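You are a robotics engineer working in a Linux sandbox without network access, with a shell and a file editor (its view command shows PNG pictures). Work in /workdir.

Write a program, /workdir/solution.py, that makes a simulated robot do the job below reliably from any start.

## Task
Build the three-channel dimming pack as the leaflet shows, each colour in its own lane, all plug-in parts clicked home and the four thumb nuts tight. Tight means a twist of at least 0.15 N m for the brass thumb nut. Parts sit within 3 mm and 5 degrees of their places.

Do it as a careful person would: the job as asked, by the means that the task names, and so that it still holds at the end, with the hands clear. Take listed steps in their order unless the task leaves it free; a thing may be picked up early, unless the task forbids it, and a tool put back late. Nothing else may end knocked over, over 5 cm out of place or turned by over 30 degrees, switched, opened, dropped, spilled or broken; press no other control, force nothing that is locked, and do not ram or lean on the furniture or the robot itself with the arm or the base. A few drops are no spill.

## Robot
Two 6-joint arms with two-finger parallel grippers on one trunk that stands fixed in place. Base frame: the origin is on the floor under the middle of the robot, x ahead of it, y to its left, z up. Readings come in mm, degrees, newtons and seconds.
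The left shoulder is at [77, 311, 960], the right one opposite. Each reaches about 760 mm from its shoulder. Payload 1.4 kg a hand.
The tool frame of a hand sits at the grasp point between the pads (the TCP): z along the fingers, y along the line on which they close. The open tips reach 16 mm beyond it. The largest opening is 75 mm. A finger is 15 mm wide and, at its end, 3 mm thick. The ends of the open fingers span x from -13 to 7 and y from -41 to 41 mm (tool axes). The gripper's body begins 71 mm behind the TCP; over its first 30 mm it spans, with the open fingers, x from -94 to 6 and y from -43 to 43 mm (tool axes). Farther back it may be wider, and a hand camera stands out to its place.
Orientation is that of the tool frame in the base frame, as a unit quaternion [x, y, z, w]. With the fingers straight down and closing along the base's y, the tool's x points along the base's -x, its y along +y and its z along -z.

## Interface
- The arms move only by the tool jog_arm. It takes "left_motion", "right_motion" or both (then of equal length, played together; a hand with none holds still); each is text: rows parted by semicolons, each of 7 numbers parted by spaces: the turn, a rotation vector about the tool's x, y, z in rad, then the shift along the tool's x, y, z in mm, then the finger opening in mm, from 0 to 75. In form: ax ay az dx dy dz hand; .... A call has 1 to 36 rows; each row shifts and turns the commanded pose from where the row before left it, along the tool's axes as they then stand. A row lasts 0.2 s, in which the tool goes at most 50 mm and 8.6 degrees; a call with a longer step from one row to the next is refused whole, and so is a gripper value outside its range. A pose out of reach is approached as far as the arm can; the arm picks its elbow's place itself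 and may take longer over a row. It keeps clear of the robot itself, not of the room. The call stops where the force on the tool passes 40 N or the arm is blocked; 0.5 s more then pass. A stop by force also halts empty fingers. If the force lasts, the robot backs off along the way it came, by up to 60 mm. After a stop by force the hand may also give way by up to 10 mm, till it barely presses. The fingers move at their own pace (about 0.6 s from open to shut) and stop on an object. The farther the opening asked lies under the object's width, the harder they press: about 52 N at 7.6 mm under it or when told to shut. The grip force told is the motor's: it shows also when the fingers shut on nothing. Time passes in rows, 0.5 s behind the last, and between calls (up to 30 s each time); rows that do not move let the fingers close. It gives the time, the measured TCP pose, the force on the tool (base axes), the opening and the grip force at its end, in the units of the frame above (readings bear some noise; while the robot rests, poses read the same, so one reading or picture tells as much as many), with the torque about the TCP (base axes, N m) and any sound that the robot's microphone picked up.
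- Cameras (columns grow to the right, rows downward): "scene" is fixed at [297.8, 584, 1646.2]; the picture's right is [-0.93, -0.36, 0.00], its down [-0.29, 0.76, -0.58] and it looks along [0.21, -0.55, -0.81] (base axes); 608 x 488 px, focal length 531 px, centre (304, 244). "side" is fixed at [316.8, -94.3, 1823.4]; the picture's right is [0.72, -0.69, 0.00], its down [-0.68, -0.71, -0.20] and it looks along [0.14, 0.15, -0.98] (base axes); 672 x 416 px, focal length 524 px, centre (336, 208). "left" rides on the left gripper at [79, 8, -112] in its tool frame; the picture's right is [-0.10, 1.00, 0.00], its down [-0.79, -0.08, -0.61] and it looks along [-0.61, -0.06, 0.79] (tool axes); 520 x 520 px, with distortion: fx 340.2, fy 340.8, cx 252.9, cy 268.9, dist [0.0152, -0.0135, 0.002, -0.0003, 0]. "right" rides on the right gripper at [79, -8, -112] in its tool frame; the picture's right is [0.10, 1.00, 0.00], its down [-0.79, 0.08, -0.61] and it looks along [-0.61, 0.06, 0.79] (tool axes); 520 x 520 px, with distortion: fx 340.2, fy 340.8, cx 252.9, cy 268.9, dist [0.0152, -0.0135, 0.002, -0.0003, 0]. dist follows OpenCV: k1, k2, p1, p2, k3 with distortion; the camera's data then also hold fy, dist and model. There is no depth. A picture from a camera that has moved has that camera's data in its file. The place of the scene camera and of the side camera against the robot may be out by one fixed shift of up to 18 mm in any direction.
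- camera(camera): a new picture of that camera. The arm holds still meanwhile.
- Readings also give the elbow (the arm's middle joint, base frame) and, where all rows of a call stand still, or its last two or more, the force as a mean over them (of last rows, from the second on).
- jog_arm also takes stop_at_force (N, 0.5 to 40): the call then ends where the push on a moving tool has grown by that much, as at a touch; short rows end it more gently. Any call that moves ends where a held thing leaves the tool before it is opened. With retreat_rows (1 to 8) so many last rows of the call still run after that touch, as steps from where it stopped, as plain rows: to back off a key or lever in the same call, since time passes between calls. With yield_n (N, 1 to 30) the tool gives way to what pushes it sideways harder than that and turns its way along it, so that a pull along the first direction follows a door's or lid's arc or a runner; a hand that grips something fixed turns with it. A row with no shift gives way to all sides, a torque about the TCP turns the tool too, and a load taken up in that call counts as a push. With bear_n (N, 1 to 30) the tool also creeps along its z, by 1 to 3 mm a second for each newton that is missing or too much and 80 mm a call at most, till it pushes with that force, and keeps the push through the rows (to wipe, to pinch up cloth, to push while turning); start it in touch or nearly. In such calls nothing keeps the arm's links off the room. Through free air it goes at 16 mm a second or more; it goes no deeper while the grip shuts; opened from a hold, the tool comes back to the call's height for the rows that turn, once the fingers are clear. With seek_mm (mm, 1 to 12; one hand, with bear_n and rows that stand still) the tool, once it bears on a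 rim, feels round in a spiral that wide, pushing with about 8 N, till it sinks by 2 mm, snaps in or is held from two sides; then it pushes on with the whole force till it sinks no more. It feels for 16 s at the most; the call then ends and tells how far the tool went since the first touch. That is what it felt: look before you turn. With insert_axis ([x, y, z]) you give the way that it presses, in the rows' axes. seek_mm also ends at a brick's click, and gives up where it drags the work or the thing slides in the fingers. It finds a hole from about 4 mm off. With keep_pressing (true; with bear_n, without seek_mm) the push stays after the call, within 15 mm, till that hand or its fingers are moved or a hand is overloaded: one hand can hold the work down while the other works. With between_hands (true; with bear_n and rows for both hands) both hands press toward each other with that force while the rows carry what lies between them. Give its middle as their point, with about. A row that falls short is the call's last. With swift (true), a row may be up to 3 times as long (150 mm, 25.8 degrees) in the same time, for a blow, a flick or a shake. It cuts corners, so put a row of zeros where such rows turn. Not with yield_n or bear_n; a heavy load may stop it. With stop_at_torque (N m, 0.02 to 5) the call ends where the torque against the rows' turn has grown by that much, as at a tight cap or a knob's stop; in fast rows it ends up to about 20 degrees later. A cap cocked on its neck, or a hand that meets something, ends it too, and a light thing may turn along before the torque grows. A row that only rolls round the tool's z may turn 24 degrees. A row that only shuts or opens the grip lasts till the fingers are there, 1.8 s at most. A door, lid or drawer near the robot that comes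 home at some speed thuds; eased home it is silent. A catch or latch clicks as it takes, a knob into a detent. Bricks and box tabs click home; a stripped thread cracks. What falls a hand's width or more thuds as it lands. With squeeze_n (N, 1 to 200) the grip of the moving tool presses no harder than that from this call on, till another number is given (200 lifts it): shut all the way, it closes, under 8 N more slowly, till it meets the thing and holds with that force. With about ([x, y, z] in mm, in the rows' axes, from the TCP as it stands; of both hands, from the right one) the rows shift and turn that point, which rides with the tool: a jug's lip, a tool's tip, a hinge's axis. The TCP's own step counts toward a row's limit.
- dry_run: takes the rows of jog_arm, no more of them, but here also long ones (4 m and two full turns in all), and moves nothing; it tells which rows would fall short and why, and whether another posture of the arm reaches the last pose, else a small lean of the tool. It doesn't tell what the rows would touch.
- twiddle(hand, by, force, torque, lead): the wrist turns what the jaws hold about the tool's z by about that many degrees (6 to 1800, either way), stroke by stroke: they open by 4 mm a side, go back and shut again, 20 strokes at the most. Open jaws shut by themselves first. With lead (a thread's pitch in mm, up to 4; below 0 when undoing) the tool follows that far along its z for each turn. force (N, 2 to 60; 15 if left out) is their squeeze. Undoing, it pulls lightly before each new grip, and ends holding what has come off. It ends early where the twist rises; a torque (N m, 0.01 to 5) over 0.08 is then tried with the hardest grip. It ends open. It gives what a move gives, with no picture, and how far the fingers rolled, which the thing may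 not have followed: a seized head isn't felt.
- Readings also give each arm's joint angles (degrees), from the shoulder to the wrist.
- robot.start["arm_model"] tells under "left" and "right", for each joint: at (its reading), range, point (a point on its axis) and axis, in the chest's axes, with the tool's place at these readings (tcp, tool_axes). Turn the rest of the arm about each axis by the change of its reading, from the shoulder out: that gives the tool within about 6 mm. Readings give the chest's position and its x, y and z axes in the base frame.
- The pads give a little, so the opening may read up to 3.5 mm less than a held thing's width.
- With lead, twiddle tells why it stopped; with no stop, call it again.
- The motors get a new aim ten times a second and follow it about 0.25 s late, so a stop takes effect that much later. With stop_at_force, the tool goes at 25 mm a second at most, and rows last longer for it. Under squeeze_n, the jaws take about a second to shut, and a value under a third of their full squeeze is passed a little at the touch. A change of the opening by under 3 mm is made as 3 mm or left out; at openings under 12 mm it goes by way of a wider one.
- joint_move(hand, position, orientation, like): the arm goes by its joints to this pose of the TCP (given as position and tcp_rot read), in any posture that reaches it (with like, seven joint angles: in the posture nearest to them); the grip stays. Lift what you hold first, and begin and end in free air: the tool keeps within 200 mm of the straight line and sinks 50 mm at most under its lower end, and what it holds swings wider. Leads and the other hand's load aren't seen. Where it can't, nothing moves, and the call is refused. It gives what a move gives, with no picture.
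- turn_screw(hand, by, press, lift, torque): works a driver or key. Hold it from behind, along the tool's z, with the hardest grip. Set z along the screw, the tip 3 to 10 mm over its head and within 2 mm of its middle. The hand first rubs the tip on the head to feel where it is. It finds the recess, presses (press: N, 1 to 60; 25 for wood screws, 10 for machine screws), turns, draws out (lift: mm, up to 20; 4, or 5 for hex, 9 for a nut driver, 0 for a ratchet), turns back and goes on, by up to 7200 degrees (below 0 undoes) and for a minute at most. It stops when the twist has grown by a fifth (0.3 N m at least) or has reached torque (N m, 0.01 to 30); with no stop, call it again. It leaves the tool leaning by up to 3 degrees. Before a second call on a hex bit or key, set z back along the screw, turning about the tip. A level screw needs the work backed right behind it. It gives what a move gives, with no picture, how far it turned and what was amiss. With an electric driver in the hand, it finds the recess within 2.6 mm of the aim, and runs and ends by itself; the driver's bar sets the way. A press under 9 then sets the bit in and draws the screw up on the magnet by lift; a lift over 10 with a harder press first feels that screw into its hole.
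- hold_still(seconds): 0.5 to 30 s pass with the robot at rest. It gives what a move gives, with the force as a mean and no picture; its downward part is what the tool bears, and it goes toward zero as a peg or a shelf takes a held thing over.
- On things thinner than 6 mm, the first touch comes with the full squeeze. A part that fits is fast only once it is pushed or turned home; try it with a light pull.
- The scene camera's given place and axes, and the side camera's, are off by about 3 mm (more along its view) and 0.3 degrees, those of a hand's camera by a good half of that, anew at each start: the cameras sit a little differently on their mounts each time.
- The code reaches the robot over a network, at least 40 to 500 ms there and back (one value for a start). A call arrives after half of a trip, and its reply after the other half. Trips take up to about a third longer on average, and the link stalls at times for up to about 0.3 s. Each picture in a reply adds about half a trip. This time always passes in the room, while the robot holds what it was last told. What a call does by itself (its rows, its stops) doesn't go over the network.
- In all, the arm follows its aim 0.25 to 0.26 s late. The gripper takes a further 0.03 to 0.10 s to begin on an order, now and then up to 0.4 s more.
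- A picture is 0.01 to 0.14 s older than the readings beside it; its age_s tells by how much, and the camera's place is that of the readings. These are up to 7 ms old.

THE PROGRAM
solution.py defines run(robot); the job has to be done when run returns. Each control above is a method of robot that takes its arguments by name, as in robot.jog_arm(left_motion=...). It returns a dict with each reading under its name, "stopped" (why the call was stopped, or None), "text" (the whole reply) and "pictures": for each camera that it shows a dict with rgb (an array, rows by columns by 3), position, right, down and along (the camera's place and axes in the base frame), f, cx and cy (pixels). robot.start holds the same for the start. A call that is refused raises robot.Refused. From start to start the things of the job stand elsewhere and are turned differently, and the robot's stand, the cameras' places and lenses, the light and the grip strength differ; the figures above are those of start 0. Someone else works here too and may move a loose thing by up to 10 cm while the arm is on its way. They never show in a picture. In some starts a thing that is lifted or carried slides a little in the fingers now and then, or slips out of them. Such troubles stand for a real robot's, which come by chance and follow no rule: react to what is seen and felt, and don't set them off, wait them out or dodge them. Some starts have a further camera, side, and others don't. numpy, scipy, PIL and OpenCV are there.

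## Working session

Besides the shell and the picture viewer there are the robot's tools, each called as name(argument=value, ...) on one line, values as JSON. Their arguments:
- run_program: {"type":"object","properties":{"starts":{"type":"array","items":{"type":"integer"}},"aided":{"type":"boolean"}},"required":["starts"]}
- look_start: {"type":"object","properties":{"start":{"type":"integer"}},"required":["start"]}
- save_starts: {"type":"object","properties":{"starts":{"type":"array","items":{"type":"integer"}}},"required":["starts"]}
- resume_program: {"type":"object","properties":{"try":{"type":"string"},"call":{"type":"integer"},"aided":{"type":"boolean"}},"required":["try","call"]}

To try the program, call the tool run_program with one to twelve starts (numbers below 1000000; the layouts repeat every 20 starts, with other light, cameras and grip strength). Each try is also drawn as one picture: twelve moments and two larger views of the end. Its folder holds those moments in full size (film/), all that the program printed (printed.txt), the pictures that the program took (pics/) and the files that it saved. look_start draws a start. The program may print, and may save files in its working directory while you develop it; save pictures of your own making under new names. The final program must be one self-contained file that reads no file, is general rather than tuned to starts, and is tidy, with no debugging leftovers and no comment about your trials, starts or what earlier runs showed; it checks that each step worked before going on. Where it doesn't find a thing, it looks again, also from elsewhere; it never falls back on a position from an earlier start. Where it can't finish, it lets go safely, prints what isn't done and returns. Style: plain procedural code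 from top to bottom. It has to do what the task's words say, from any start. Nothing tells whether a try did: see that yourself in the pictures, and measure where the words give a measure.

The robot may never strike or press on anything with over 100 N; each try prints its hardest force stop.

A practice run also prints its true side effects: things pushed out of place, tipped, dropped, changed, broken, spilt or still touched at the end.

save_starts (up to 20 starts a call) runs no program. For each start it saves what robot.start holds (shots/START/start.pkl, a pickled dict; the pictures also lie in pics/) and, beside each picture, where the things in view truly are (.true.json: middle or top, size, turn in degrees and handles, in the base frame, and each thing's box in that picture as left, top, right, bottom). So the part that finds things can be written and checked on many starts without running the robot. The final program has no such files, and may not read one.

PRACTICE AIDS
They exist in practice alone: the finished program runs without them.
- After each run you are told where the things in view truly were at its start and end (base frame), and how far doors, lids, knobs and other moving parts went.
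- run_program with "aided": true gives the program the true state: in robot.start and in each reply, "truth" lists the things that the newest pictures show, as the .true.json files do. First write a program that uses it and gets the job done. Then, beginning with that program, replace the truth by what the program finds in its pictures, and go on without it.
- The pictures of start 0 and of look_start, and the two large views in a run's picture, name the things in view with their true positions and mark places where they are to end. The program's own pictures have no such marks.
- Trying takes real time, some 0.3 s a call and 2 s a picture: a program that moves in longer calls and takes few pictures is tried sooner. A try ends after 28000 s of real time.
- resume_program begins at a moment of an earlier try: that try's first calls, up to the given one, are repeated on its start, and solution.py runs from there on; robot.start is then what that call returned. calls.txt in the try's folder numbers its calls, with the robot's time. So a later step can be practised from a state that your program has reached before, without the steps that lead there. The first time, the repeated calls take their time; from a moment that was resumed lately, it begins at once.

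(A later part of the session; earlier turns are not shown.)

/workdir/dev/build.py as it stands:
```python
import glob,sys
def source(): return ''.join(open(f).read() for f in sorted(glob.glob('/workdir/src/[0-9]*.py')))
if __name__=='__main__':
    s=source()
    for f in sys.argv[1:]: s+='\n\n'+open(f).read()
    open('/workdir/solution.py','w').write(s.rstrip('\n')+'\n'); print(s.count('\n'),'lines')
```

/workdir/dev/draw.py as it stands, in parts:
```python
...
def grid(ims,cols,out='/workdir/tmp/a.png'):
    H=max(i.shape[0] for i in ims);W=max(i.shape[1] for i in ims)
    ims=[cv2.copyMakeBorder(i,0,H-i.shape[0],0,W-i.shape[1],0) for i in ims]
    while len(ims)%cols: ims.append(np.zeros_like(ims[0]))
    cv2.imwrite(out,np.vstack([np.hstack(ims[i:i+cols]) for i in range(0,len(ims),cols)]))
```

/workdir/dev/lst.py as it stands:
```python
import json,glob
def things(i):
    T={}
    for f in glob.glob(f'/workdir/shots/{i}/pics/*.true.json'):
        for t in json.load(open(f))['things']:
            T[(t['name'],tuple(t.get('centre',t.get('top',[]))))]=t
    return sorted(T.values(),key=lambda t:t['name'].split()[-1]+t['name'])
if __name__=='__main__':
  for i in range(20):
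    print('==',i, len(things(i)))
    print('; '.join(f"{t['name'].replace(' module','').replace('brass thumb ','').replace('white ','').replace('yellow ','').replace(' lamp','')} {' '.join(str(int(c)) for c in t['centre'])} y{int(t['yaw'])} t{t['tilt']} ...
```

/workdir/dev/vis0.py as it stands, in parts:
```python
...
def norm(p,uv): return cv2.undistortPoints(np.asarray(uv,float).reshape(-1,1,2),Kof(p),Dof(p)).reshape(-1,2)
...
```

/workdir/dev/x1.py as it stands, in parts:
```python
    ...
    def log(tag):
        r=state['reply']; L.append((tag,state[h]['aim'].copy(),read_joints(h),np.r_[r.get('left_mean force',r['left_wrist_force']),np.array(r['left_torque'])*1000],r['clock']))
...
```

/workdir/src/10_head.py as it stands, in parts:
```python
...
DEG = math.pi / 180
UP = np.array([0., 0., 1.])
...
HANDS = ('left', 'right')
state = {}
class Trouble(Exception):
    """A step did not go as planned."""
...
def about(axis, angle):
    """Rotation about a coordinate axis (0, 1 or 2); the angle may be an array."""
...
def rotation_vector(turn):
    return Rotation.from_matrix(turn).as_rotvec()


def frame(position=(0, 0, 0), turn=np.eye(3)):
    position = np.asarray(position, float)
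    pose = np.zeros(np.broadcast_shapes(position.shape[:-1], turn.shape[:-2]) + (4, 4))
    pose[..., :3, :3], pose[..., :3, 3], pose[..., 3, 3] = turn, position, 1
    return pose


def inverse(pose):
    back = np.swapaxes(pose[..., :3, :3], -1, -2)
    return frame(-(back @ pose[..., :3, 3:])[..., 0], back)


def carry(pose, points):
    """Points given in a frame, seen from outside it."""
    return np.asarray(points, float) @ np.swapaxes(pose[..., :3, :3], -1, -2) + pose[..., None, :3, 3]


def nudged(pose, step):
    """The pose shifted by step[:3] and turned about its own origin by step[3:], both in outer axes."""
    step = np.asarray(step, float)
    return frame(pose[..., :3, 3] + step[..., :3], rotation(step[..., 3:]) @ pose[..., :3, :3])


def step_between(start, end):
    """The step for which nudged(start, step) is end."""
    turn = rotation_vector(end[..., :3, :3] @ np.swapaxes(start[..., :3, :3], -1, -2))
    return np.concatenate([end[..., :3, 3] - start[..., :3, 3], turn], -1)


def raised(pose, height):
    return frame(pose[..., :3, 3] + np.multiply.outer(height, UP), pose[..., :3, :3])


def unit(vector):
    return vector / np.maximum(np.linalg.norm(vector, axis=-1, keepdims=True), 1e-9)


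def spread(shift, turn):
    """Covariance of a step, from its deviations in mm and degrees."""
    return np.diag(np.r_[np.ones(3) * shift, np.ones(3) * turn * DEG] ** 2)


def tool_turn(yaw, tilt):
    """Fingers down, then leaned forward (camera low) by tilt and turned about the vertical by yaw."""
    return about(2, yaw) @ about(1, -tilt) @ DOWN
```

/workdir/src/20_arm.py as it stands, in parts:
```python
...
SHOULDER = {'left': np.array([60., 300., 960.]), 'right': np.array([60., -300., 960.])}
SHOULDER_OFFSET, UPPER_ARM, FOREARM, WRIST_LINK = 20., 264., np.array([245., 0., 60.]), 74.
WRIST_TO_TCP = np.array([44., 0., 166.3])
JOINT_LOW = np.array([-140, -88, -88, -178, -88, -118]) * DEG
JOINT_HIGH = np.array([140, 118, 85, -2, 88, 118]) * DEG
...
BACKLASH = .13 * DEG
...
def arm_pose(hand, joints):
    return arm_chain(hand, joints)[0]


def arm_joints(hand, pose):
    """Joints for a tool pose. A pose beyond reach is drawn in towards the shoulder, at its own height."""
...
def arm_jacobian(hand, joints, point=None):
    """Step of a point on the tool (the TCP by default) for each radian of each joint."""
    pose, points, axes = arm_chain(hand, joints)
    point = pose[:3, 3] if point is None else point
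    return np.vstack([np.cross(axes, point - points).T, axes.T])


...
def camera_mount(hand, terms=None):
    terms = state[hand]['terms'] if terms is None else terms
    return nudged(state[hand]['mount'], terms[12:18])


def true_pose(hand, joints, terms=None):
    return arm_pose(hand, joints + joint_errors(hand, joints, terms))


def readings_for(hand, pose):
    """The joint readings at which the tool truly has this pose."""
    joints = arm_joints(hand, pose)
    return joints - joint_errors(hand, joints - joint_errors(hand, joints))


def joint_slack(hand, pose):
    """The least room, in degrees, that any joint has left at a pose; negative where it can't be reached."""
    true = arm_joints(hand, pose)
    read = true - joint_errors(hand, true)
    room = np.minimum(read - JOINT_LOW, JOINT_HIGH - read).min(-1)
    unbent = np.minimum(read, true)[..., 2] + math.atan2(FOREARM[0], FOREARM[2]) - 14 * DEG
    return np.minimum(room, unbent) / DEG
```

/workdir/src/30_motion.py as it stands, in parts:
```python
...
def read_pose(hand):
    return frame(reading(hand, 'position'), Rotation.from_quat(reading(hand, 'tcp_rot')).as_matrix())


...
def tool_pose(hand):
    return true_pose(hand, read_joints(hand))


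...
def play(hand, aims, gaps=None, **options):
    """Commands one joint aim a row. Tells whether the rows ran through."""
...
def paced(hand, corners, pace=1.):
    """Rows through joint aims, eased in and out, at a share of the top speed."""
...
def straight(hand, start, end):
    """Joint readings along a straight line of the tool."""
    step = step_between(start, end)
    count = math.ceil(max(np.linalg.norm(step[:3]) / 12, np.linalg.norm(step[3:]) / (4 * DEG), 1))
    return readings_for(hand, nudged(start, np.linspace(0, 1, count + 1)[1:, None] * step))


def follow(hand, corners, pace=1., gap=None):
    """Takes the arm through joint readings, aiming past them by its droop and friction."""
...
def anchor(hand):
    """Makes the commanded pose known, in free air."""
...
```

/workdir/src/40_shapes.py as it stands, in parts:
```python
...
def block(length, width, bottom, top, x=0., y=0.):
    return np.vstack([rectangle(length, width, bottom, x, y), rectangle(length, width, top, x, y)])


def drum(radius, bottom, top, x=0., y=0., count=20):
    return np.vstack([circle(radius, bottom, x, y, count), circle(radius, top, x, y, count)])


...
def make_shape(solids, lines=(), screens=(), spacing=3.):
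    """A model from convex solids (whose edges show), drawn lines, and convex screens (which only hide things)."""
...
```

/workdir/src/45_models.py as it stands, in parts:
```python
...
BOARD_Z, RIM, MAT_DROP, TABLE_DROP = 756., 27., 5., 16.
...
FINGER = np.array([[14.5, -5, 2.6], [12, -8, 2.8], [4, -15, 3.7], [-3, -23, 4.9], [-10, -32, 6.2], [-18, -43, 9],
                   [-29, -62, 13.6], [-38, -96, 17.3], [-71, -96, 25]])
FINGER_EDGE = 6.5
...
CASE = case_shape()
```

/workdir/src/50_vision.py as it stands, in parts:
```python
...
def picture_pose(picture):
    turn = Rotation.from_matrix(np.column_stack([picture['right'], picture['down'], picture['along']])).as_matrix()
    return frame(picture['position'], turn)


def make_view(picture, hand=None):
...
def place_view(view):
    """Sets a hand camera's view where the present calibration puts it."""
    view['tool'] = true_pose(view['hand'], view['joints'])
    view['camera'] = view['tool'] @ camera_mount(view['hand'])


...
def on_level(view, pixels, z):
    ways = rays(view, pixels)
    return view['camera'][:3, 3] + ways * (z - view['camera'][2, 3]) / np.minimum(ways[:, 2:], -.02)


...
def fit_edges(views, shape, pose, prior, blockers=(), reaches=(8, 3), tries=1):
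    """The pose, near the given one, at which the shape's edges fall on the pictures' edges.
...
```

View /workdir/tmp/a.png

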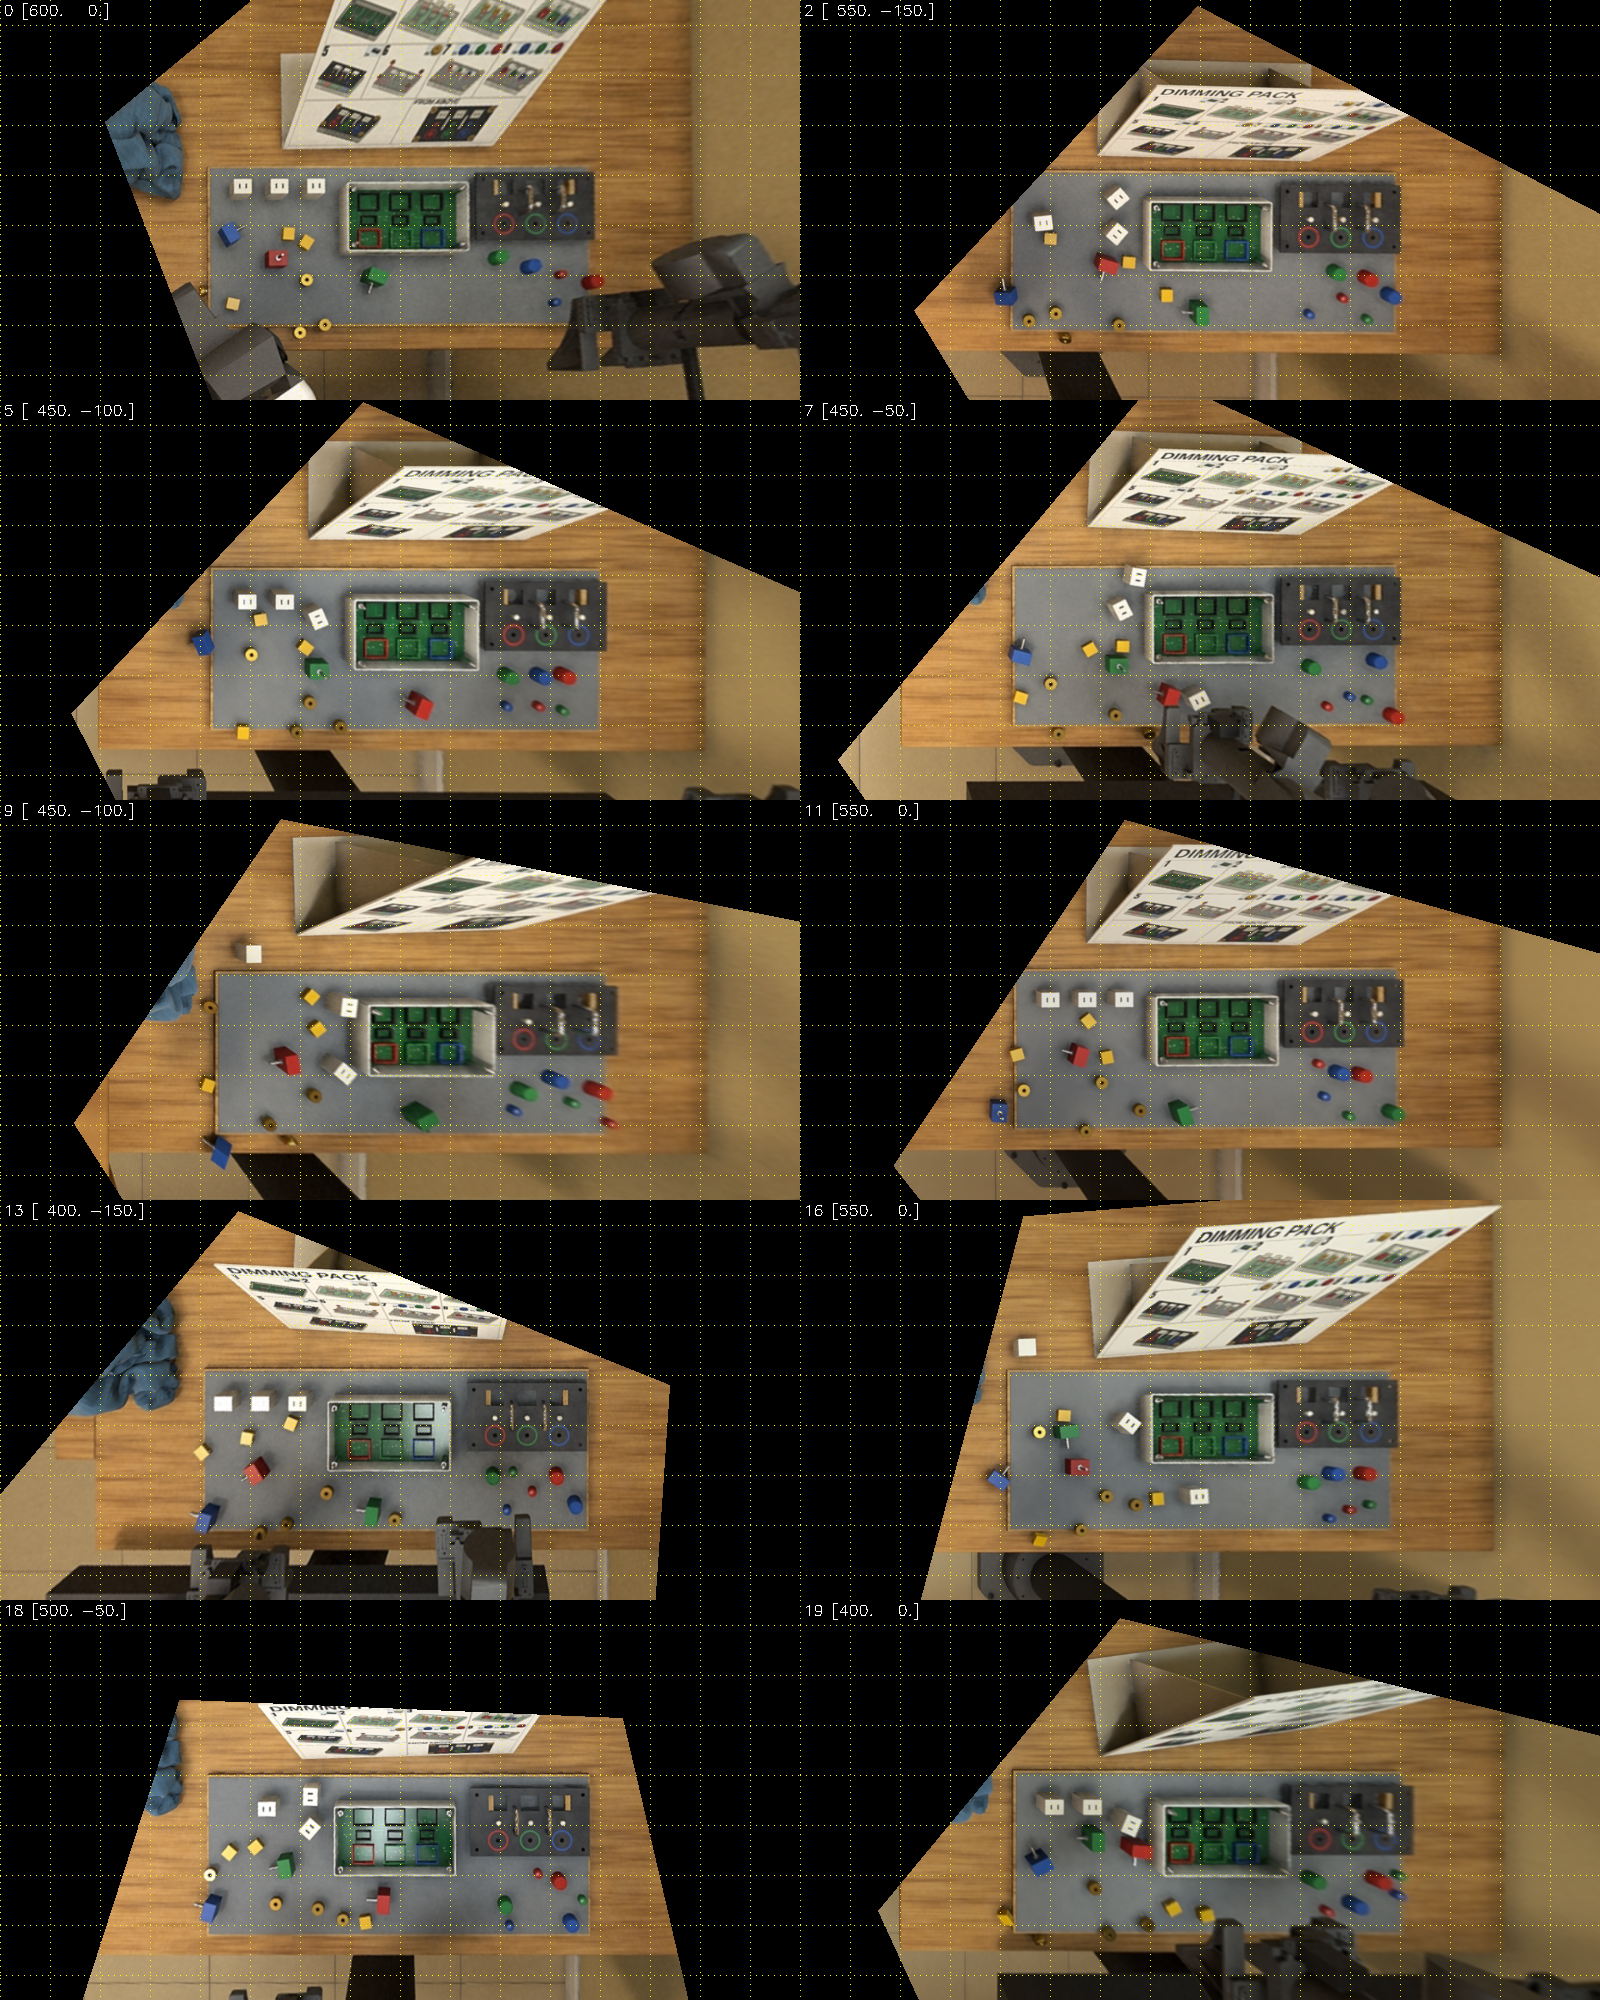

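```bash
cd /workdir/src && python3 - <<'EOF'
s=open('20_arm.py').read()
s=s.replace("JOINT_LOW = np.array([-140, -88, -88, -178, -88, -118]) * DEG","JOINT_LOW = np.array([-140, -88, -71, -178, -88, -118]) * DEG")
s=s.replace("""    room = np.minimum(read - JOINT_LOW, JOINT_HIGH - read).min(-1)
    unbent = np.minimum(read, true)[..., 2] + math.atan2(FOREARM[0], FOREARM[2]) - 14 * DEG
    return np.minimum(room, unbent) / DEG
""","""    room = np.minimum(read - JOINT_LOW, JOINT_HIGH - read).min(-1) / DEG
    return np.minimum(room, (np.minimum(read, true)[..., 2] - JOINT_LOW[2]) / DEG - 8)
""")
open('20_arm.py','w').write(s)
EOF
cat > 55_room.py <<'EOF'
# ---------------------------------------------------------------------------------------------------- finding a way

MAP_CORNER, MAP_SIZE = np.array([0., -900.]), (1000, 1700)
HEADROOM = 70.
STATION = [block(700, 1200, -99, 0, 90), block(900, 200, 0, 900, 0, -680), block(300, 300, 0, 60, 210, 590),
           *(block(100, 480, 0, 60 * k, 145 + 20 * k) for k in range(1, 7))]


def hand_points(gap):
    """Points on the outside of the gripper and its camera, in the tool frame."""
    levels = np.array([14.5, 12, 8, 4, 0, -5, -10, -16, -22, -29, -34, -38, -48, -59, -70])
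    back, thick = (np.interp(-levels, -FINGER[:, 0], FINGER[:, column]) for column in (1, 2))
    fingers = [[x, side * (gap / 2 + y), z] for z, b, t in zip(levels, back, thick) for side in (-1, 1) for y in (0, t)
               for x in np.linspace(FINGER_EDGE, b, 2 + int((FINGER_EDGE - b) / 24))]
    body = [[x, y, z] for x in (-96, 8) for y in np.linspace(-48, 48, 7) for z in (-71, -100)]
    camera = [[x, y, z] for x, z in ((88, -105), (99, -120), (70, -118), (50, -120), (28, -120)) for y in (-18, -6, 6, 18)]
    return np.array(fingers + body + camera)


def height_map(things, swell=2):
    """The top of everything over each mm of the floor plan, for (solids, pose) pairs on the station."""
    tops = np.full(MAP_SIZE, 600, np.float32)
    placed = [carry(pose, points) for solids, pose in things for points in solids]
    for points in sorted(placed, key=lambda points: points[:, 2].max()):
        outline = cv2.convexHull(np.round((points[:, :2] - MAP_CORNER)[:, ::-1] * 8).astype(np.int32))
        cv2.fillConvexPoly(tops, outline, float(points[:, 2].max()), shift=3)
    return cv2.dilate(tops, cv2.getStructuringElement(cv2.MORPH_ELLIPSE, (2 * swell + 1,) * 2))


def clearance(tops, poses, points):
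    """How high the points of each pose stay over the map."""
    placed = carry(poses, points)
    cells = np.clip(np.rint(placed[..., :2] - MAP_CORNER).astype(int), 0, np.array(MAP_SIZE) - 1)
    return (placed[..., 2] - tops[cells[..., 0], cells[..., 1]]).min(-1)


def fixtures():
    """What stays where it is: table, wall, leaflet, mat and case."""
    if 'mat' not in state:
        return [(STATION[:1], frame([500, 0, BOARD_Z - TABLE_DROP]))]
    return [(STATION, state['mat']), (MAT['solids'], state['mat']), ([block(132, 232, -9, 0), *CASE['solids']], state['case'])]


def obstacles(without=()):
    return fixtures() + [(part['shape']['solids'], part['pose']) for part in state['parts']
                         if not any(part is other for other in without)]


def moving_points(hand):
    """The gripper with what it holds."""
    points, held = hand_points(state[hand]['gap']), state[hand].get('held')
    return np.vstack([points, carry(held['grip'], held['shape']['corners'])]) if held else points


def overhead(pose, points):
    """The pose, lifted where needed so that the points pass over everything on the mat."""
    return raised(pose, max(0., BOARD_Z + HEADROOM - carry(pose, points)[:, 2].min()))


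def travel(hand, goal, gap=None, pace=1.):
    """Takes the tool straight up, across and straight down to the goal."""
    if not state[hand]['anchored']:
        rise(hand)
    start, points = tool_pose(hand), moving_points(hand)
    tops = height_map(obstacles(), 8)
    for extra in (0, 25, 50, 90, 140):
        lift, drop = raised(overhead(start, points), extra), raised(overhead(goal, points), extra)
        across = np.linspace(readings_for(hand, lift), readings_for(hand, drop), 24)
        if clearance(tops, true_pose(hand, across[2:-2]), points).min() > 8:
            break
    follow(hand, np.vstack([straight(hand, start, lift), across, straight(hand, drop, goal)]), pace, gap)


def rise(hand):
    """Lifts the tool clear of the work, and makes its commanded pose known if a stop has lost it."""
    start = tool_pose(hand)
    follow(hand, straight(hand, start, overhead(raised(start, 10.), moving_points(hand))), .5)
    if not state[hand]['anchored']:
        anchor(hand)


def settle(hand, goal, within=.6, rounds=6):
    """Creeps up on a goal close by. Gives the distance that is left."""
    arm = state[hand]
    for attempt in range(rounds + 1):
        error = step_between(tool_pose(hand), goal)
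        askew = np.linalg.norm(error[3:]) > .5 * DEG
        if attempt == rounds or np.linalg.norm(error[:3]) < within and not askew:
            return np.linalg.norm(error[:3])
        aim = arm_joints(hand, nudged(arm_pose(hand, arm['aim']), np.r_[.85 * error[:3], .8 * askew * error[3:]]))
        if not play(hand, paced(hand, [arm['aim'], aim], .5)):
            raise Trouble(f'the {hand} arm was stopped: {state["reply"]["stopped"]}')


def park(hand):
    side = 1 if hand == 'left' else -1
    pose = frame(SHOULDER[hand] + [205, side * 115, 50], tool_turn(side * 20 * DEG, 0))
    if np.linalg.norm(tool_pose(hand)[:3, 3] - pose[:3, 3]) > 40:
        travel(hand, pose)


def take_turn(hand):
    """Clears the other arm away so that this one can work."""
    park(HANDS[1 - HANDS.index(hand)])


def bearing(hand, point):
    return math.atan2(point[1] - SHOULDER[hand][1], point[0] - SHOULDER[hand][0])


def viewpoint(hand, target, heading, slant, distance, row=125):
    """The reachable tool pose nearest to the wish that shows the target at a row in the picture's middle."""
    turns, slants, ranges = (grid.ravel() for grid in np.meshgrid(
        np.arange(-180, 180, 10) * DEG, np.arange(-10, 71, 5) * DEG, distance * np.array([1, 1.15, 1.35, 1.6])))
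    mount = camera_mount(hand)
    ray = mount[:3, :3] @ unit(np.array([0, (row - 269) / 340, 1]))
    poses = frame(target, tool_turn(heading + turns, slants - math.atan2(-ray[0], ray[2])))
    poses = poses @ frame(-mount[:3, 3] - ranges[:, None] * ray)
    cost = np.abs(turns) * (.3 + math.sin(abs(slant))) + np.abs(slants - slant) + np.log(ranges / distance)
    order = np.argsort(cost)
    order = order[joint_slack(hand, poses[order]) > 4][:200]
    order = order[clearance(height_map(obstacles(), 10), poses[order], moving_points(hand)) > 20]
    order = order[carry(poses[order], moving_points(hand))[..., 2].min(-1) > BOARD_Z + 45]
    return (poses[order[0]], cost[order[0]]) if len(order) else (None, math.inf)


def look_at(hand, target, heading, slant, distance, row=125):
    """A view of the target, or None if the arm can't get one."""
    pose = viewpoint(hand, target, heading, slant, distance, row)[0]
    if pose is None:
        return None
    travel(hand, pose)
    return look(hand)


EOF
cat > 60_calib.py <<'EOF'
# ---------------------------------------------------------------------------------------------------- calibration

TERM_SPREAD = np.r_[np.full(6, 2.5 * DEG), np.array([1, .2, .2, .6, .6, .6]) * DEG, np.full(3, 1.8), np.full(3, .2 * DEG)]
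CASE_SPREAD = np.array([100., 100., 2., 1.])


def case_pose(numbers):
    return frame(numbers[:3] + BOARD_Z * UP, about(2, numbers[3]))


def sighting_errors(numbers, hand, joints, seen):
    """Steps from the case to where an arm's sightings put it, for the calibration numbers of both arms and the case."""
    terms = numbers[18 * HANDS.index(hand):][:18]
    return step_between(case_pose(numbers[36:]), true_pose(hand, joints, terms) @ camera_mount(hand, terms) @ seen)


def recalibrate():
    """Fits both arms' errors, their cameras' mounts and the place of the case to all sightings."""
    spreads = np.r_[TERM_SPREAD, TERM_SPREAD, CASE_SPREAD]
    sightings = {hand: [np.array(column) for column in zip(*state[hand]['sightings'])] for hand in HANDS}

    def misfit(scaled):
        numbers = scaled * spreads
        errors = [scaled[:36], scaled[38:39], (scaled[36:] - state['numbers'][36:] / CASE_SPREAD) / 2]
        for k, hand in enumerate(HANDS):
            errors.append(state[hand]['mount_weight'] @ (numbers[18 * k + 12:][:6] - state[hand]['mount_seen']))
            if sightings[hand]:
                joints, seen, weights = sightings[hand]
                errors.append((weights @ sighting_errors(numbers, hand, joints, seen)[..., None]).ravel())
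        return np.concatenate(errors)

    best = least_squares(misfit, state['numbers'] / spreads, loss='soft_l1', f_scale=2., max_nfev=8, ftol=1e-4)
    state['numbers'] = best.x * spreads
    state['doubt'] = np.linalg.inv(best.jac.T @ best.jac) * np.outer(spreads, spreads)
    state['left']['terms'], state['right']['terms'] = state['numbers'][:18], state['numbers'][18:36]
    state['case'] = case_pose(state['numbers'][36:])


def play_spread(view, point):
    """Covariance of the step by which the joints' play shifts what a view shows at a point."""
    jacobian = arm_jacobian(view['hand'], view['joints'], point)
    return BACKLASH ** 2 * jacobian @ jacobian.T + spread(.15, .03)


def case_spread(view):
    """Covariance of the step by which the case may seem displaced in a view."""
    seen = inverse(view['camera']) @ state['case']
    nudges = np.eye(40) * 1e-5
    slope = np.array([sighting_errors(state['numbers'] + nudge, view['hand'], view['joints'], seen) for nudge in nudges]) / 1e-5
    return slope.T @ state['doubt'] @ slope + play_spread(view, state['case'][:3, 3])


def note_sighting(view, fit):
    covariance = np.linalg.inv(fit['information'] + np.linalg.inv(spread(30, 10))) + play_spread(view, fit['pose'][:3, 3])
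    sightings = state[view['hand']]['sightings']
    sightings.append((view['joints'], inverse(view['camera']) @ fit['pose'], np.linalg.inv(np.linalg.cholesky(covariance))))
    del sightings[20:-25]
    recalibrate()
    place_view(view)


def colour_masks(view):
    red, green, blue = np.moveaxis(view['image'] + 4, -1, 0)
    return dict(green=(green > 1.2 * red) & (green > 1.1 * blue))


def guess_case(view):
    """Poses that the case may have, judged by the largest green patches."""
    mask = cv2.morphologyEx(colour_masks(view)['green'].astype(np.uint8), cv2.MORPH_CLOSE, np.ones((7, 7)))
    outlines = sorted(cv2.findContours(mask, cv2.RETR_EXTERNAL, cv2.CHAIN_APPROX_NONE)[0], key=cv2.contourArea)
    guesses = []
    for outline in outlines[:-4:-1]:
        corners = cv2.boxPoints(cv2.minAreaRect(on_level(view, outline[:, 0], BOARD_Z + RIM / 2)[:, :2].astype(np.float32)))
        short, long = sorted((corners[1] - corners[0], corners[2] - corners[1]), key=np.linalg.norm)
        if 150 < np.linalg.norm(long) < 300 and 60 < np.linalg.norm(short) < 190:
            guesses.append(frame([*corners.mean(0), BOARD_Z], about(2, math.atan(-long[0] / (long[1] + 1e-9)))))
    return guesses


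def sight_case(view, search=False):
    """Fits the case in a view and learns from it. Tells whether it was found."""
    if search:
        fits = [fit_edges([view], CASE, guess, spread((7, 7, 10), (3, 3, 2)), (), (20, 8, 3), 80) for guess in guess_case(view)]
    else:
        prior = 2 * case_spread(view)
        reach = float(np.clip(3 + 4 * np.sqrt(np.trace(prior[:3, :3])), 6, 30).round())
        fits = [fit_edges([view], CASE, state['case'], prior, (), (reach, 6, 3)[reach < 10:], 12 if reach < 10 else 60)]
    fit = max(fits, key=lambda fit: fit['match'], default=None)
    if fit is None or fit['count'] < 300 or fit['match'] < .55:
        return False
    note_sighting(view, fit)
    return True


def find_case():
    """A rough place of the case, from a fixed camera or else from a hand held over the table."""
    for camera in ('scene', 'side'):
        if camera in state['robot'].start['pictures']:
            for guess in guess_case(look(camera)):
                return guess
    for hand, x, y in itertools.product(HANDS, (500, 380, 620), (0, -150, 150)):
        take_turn(hand)
        view = look_at(hand, [x, y, BOARD_Z], 0., 20 * DEG, 380)
        for guess in guess_case(view) if view else []:
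            return guess
    raise Trouble('the case was not found')


def calibrate(hand):
    """Looks at the case from many postures."""
    take_turn(hand)
    for turn, slant, distance in ((0, 15, 340), (0, 20, 270), (-45, 25, 260), (-90, 10, 270), (-30, 50, 300), (0, 62, 360),
                                  (30, 50, 240), (90, 10, 270), (45, 25, 260), (0, 0, 230), (0, 35, 200)):
        middle = state['case'][:3, 3]
        view = look_at(hand, middle, bearing(hand, middle) + turn * DEG, slant * DEG, distance)
        if view and not (state[hand]['sightings'] and sight_case(view)):
            sight_case(view, search=True)
    if len(state[hand]['sightings']) < 5:
        raise Trouble(f'the {hand} camera could not make out the case')


def begin(robot):
    state.clear()
    state.update(robot=robot, reply=robot.start, parts=[], numbers=np.zeros(40))
    for hand in HANDS:
        mount = inverse(read_pose(hand)) @ picture_pose(robot.start['pictures'][hand])
        state[hand] = dict(terms=np.zeros(18), droop=np.zeros(6), gap=75., mount=mount, sightings=[],
                           mount_seen=np.zeros(6), mount_weight=np.zeros((6, 6)))
        anchor(hand)
    for hand in HANDS:
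        park(hand)
    state['case'] = find_case()
    state['numbers'][36:] = [*state['case'][:2, 3], 0, rotation_vector(state['case'][:3, :3])[2]]
    for hand in HANDS:
        calibrate(hand)


EOF
cat >> 45_models.py <<'EOF'
MAT = make_shape([block(316, 760, 0, 11, -42)], spacing=8.)


EOF
cd /workdir; cat > dev/hooks.py <<'EOF'
import pickle, os, sys, time
np.set_printoptions(precision=2,suppress=True,linewidth=220)
START=int(os.getcwd().split('start')[-1].split('_')[0]) if 'start' in os.getcwd() else 0
DBG=dict(n=0,tag='')
def look(camera):
    p=state['robot'].camera(camera=camera)['pictures'][camera]; v=make_view(p,camera if camera in HANDS else None); DBG['n']+=1; v['n']=DBG['n']; v['rgb']=p['rgb']
    q=dict(p); q['rgb']=cv2.imencode('.png',p['rgb'])[1]
    pickle.dump(dict(p=q,hand=v['hand'],gap=v.get('gap'),tag=DBG['tag'],terms=state[camera]['terms'] if v['hand'] else None,mount=state[camera]['mount'] if v['hand'] else None,case=state.get('case'),clock=state['reply']['clock']),open(f"v{DBG['n']:04d}.pkl",'wb'))
    return v
def save_state(name='state.pkl'):
    pickle.dump({k:v for k,v in state.items() if k not in('robot','reply') and not isinstance(k,tuple)},open(name,'wb'))
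EOF
cat > dev/x2.py <<'EOF'
sys.path.insert(0,'/workdir/dev')
from lst import things
_ns=note_sighting
def note_sighting(view,fit):
    e=step_between(state['case'],fit['pose'])/[1,1,1,DEG,DEG,DEG]; t=time.time(); _ns(view,fit)
    print(view['n'],view['hand'],round(fit['match'],2),fit['count'],e,round(time.time()-t,2))
def run(robot):
    DBG['tag']='cal'; begin(robot)
    print(state['numbers'][36:],state['reply']['clock'])
    for h in HANDS: print(state[h]['terms'][:12]/DEG,state[h]['terms'][12:15])
    save_state()
    T=things(START%20); c=np.array([t for t in T if 'plate' in t['name']][0]['centre'])-[26,-253,0]
    state['mat']=frame([c[0],c[1],740]); print('case-mat',state['case'][:2,3]-c[:2])
    for t in T:
        if 'plate' not in t['name']: state['parts'].append(dict(shape=dict(solids=[drum(22,-20,30)]),pose=frame(t['centre'])))
    for h,ys in (('right',(-330,-170,0)),('left',(0,170,340))):
        take_turn(h); DBG['tag']='survey'
        for y in ys:
            for x,turn,sl in ((-160,-50,25),(-160,50,25),(-40,0,5),(60,-40,30),(60,40,30)):
                p=[c[0]+x,c[1]+y,755]; look_at(h,p,bearing(h,p)+turn*DEG,sl*DEG,300)
        for k,t in enumerate(T):
            p=t['centre']; DBG['tag']=f'part {k}'
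            if (h=='right')!=('plate' in t['name'] or 'lens' in t['name']): continue
            for turn,sl,d in (((-60,40,190),(0,10,190),(60,40,190)) if 'plate' not in t['name'] else ((-90,50,220),(-50,30,220),(0,5,220),(0,45,200),(0,68,200),(50,30,220),(90,50,220))):
                look_at(h,p,bearing(h,p)+turn*DEG,sl*DEG,d)
        DBG['tag']='near'
        for x,y in ((0,62),(0,-62),(-54,104 if h=='left' else -104)):
            p=carry(state['case'],[[x,y,10]])[0]
            for turn,sl in((-40,30),(0,65),(40,30)):
                v=look_at(h,p,bearing(h,p)+turn*DEG,sl*DEG,170)
                if v: sight_case(v)
    save_state(); print(state['reply']['clock'])
EOF
python3 dev/build.py dev/hooks.py dev/x2.py
```

```text
836 lines
```

run_program(starts=[0])

```text
start 0: the program ran to its end; ended at 353 s after 251 calls; force stops 0; side effects: none; picture: runs/010_start0/film.png
truly, at the start (base frame, mm): black face plate middle [626.0, -253.0, 778.0], turned -90.0 degrees; white outlet module middle [659.0, 323.0, 767.0], turned -90.0 degrees; white outlet module middle [659.0, 253.0, 767.0], turned -90.0 degrees; white outlet module middle [659.0, 183.0, 767.0], turned -90.0 degrees; yellow fuse middle [438.0, 337.0, 757.0], turned -103.0 degrees; yellow fuse middle [575.0, 227.0, 757.0], turned -4.0 degrees; yellow fuse middle [558.0, 192.0, 757.0], turned -33.0 degrees; red dimmer module middle [524.0, 253.0, 774.0], turned -90.0 degrees; green dimmer module middle [477.0, 67.0, 766.0], turned -111.0 degrees; blue dimmer module middle [577.0, 336.0, 766.0], turned 30.0 degrees; brass thumb nut middle [465.0, 394.0, 752.0], turned 0.0 degrees; brass thumb nut middle [396.0, 158.0, 757.0], turned 123.0 degrees; brass thumb nut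 middle [484.0, 193.0, 757.0], turned -63.0 degrees; brass thumb nut middle [382.0, 202.0, 746.0], turned -27.0 degrees; red lamp lens middle [494.0, -311.0, 758.0], turned 68.0 degrees; green lamp lens middle [426.0, -346.0, 758.0], turned -166.0 degrees
truly, at the end (base frame, mm): black face plate middle [626.0, -253.0, 778.0], turned -90.0 degrees; white outlet module middle [659.0, 323.0, 767.0], turned -90.0 degrees; white outlet module middle [659.0, 253.0, 767.0], turned -90.0 degrees; white outlet module middle [659.0, 183.0, 767.0], turned -90.0 degrees; yellow fuse middle [438.0, 337.0, 757.0], turned -103.0 degrees; yellow fuse middle [575.0, 227.0, 757.0], turned -4.0 degrees; yellow fuse middle [558.0, 192.0, 757.0], turned -33.0 degrees; red dimmer module middle [524.0, 253.0, 774.0], turned -90.0 degrees; green dimmer module middle [477.0, 67.0, 766.0], turned -111.0 degrees; blue dimmer module middle [577.0, 336.0, 766.0], turned 30.0 degrees; brass thumb nut middle [465.0, 394.0, 752.0], turned 0.0 degrees; brass thumb nut middle [396.0, 158.0, 757.0], turned 123.0 degrees; brass thumb nut middle [484.0, 193.0, 757.0], turned -63.0 degrees; brass thumb nut middle [382.0, 202.0, 746.0], turned -27.0 degrees; red lamp lens middle [494.0, -311.0, 758.0], turned 68.0 degrees; green lamp lens middle [426.0, -346.0, 758.0], turned -166.0 degrees
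5 left 0.61 1157 [-0.89 -1.29  0.67 -0.01  0.01 -0.14] 0.03
6 left 0.64 1178 [ 0.34  0.75  0.92 -0.06 -0.09  0.04] 0.04
7 left 0.6 968 [ 1.17 -0.73  1.01  0.19 -0.18 -0.03] 0.04
8 left 0.68 1039 [-0.76  1.07  0.16 -0.02 -0.3   0.09] 0.06
9 left 0.67 1079 [ 1.27  2.34 -1.04 -0.12  0.09  0.26] 0.03
10 left 0.66 1052 [-1.31  0.33 -0.7   0.07  0.07 -0.01] 0.04
11 left 0.67 1090 [0.43 2.12 0.57 0.12 0.01 0.16] 0.03
12 left 0.63 1018 [ 1.45  2.48 -0.27  0.09 -0.05  0.38] 0.03
13 right 0.72 1211 [ 4.89 12.55  6.83  3.35 -0.26 -2.32] 0.1
14 right 0.74 1182 [ 0.51  2.69  3.62  0.12 -0.02 -0.07] 0.1
15 right 0.73 981 [-2.14  0.44  1.93  0.02 -0.24  0.14] 0.1
16 right 0.74 1079 [ 0.58 -1.63  0.06 -0.08  0.01 -0.1 ] 0.06
17 right 0.74 1044 [ 1.26  0.53  1.82  0.1  -0.22 -0.02] 0.06
18 right 0.74 971 [ 2.88  1.54  2.4   0.12 -0.2   0.01] 0.1
19 right 0.74 1111 [-2.02  0.27  0.27  0.07  0.22  0.12] 0.08
20 right 0.7 1216 [-1.08 -0.03 -0.39  0.02 -0.04  0.37] 0.09
21 right 0.72 1142 [-0.28  0.64  1.15  0.05  0.04 -0.04] 0.06
22 right 0.74 1080 [ 0.07 -0.21 -1.13 -0.01  0.05 -0.17] 0.06
23 right 0.7 965 [-1.41  1.45  0.48 -0.06  0.03  0.12] 0.06
[600.45   2.27   0.94  -0.01] 55.9
[-0.17 -0.47  0.13 -0.51 -0.76  0.07 -0.    0.04  0.01  0.26  0.48  0.  ] [ 1.42 -0.7   1.36]
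[-0.05  0.14 -0.49  1.12 -1.42  3.53  0.    0.05 -0.02  0.5   0.32  0.  ] [ 1.12  1.23 -0.39]
case-mat [0.45 2.27]
52 right 0.68 671 [-0.86 -0.96  0.53  0.03  0.09 -0.16] 0.09
53 right 0.66 571 [-0.92  0.83  0.15 -0.1  -0.02 -0.11] 0.07
54 right 0.69 616 [-0.23  0.17  0.32  0.04  0.12  0.03] 0.07
55 right 0.66 718 [-0.53  0.51  0.24  0.08 -0.02  0.14] 0.07
56 right 0.74 865 [ 1.25 -0.55  0.47 -0.01 -0.08 -0.16] 0.06
57 right 0.69 1155 [-0.43 -0.51  0.06  0.08  0.07  0.02] 0.06
58 right 0.68 646 [-0.57  0.04 -0.86 -0.01  0.07  0.17] 0.06
59 right 0.77 754 [ 0.21  1.41  0.59 -0.05 -0.07  0.15] 0.06
60 right 0.74 1078 [-0.61  0.1  -0.71  0.02  0.08  0.09] 0.07
115 left 0.63 1167 [-0.46 -0.12 -0.05  0.03 -0.17 -0.22] 0.06
116 left 0.66 835 [-0.51 -1.11  0.15  0.07 -0.11 -0.01] 0.06
117 left 0.55 672 [-1.93  0.7  -0.54  0.09  0.21 -0.1 ] 0.08
118 left 0.61 622 [ 0.5  -0.31  0.74 -0.03 -0.1  -0.01] 0.07
119 left 0.62 573 [-0.43 -0.79  0.29  0.13 -0.06  0.  ] 0.06
120 left 0.59 688 [ 0.08 -0.06  1.55 -0.13 -0.06  0.04] 0.07
121 left 0.62 1089 [-0.49  1.1  -0.56 -0.06  0.11 -0.02] 0.07
122 left 0.59 670 [ 0.2  -0.73  0.35 -0.1   0.04 -0.06] 0.07
123 left 0.64 631 [-0.42  1.22 -0.28  0.08  0.03  0.04] 0.07
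352.7
```

```bash
cd /workdir; cat >> dev/hooks.py <<'EOF'
_log=open('log.txt','a',buffering=1)
def log(*a): print(f"[{state['reply']['clock']:.0f} v{DBG['n']}]",*a,file=_log)
EOF
sed -i 's/print(/log(/g' dev/x2.py; python3 dev/build.py dev/hooks.py dev/x2.py; du -sh runs/010_start0
```

```text
838 lines
103M	runs/010_start0
```

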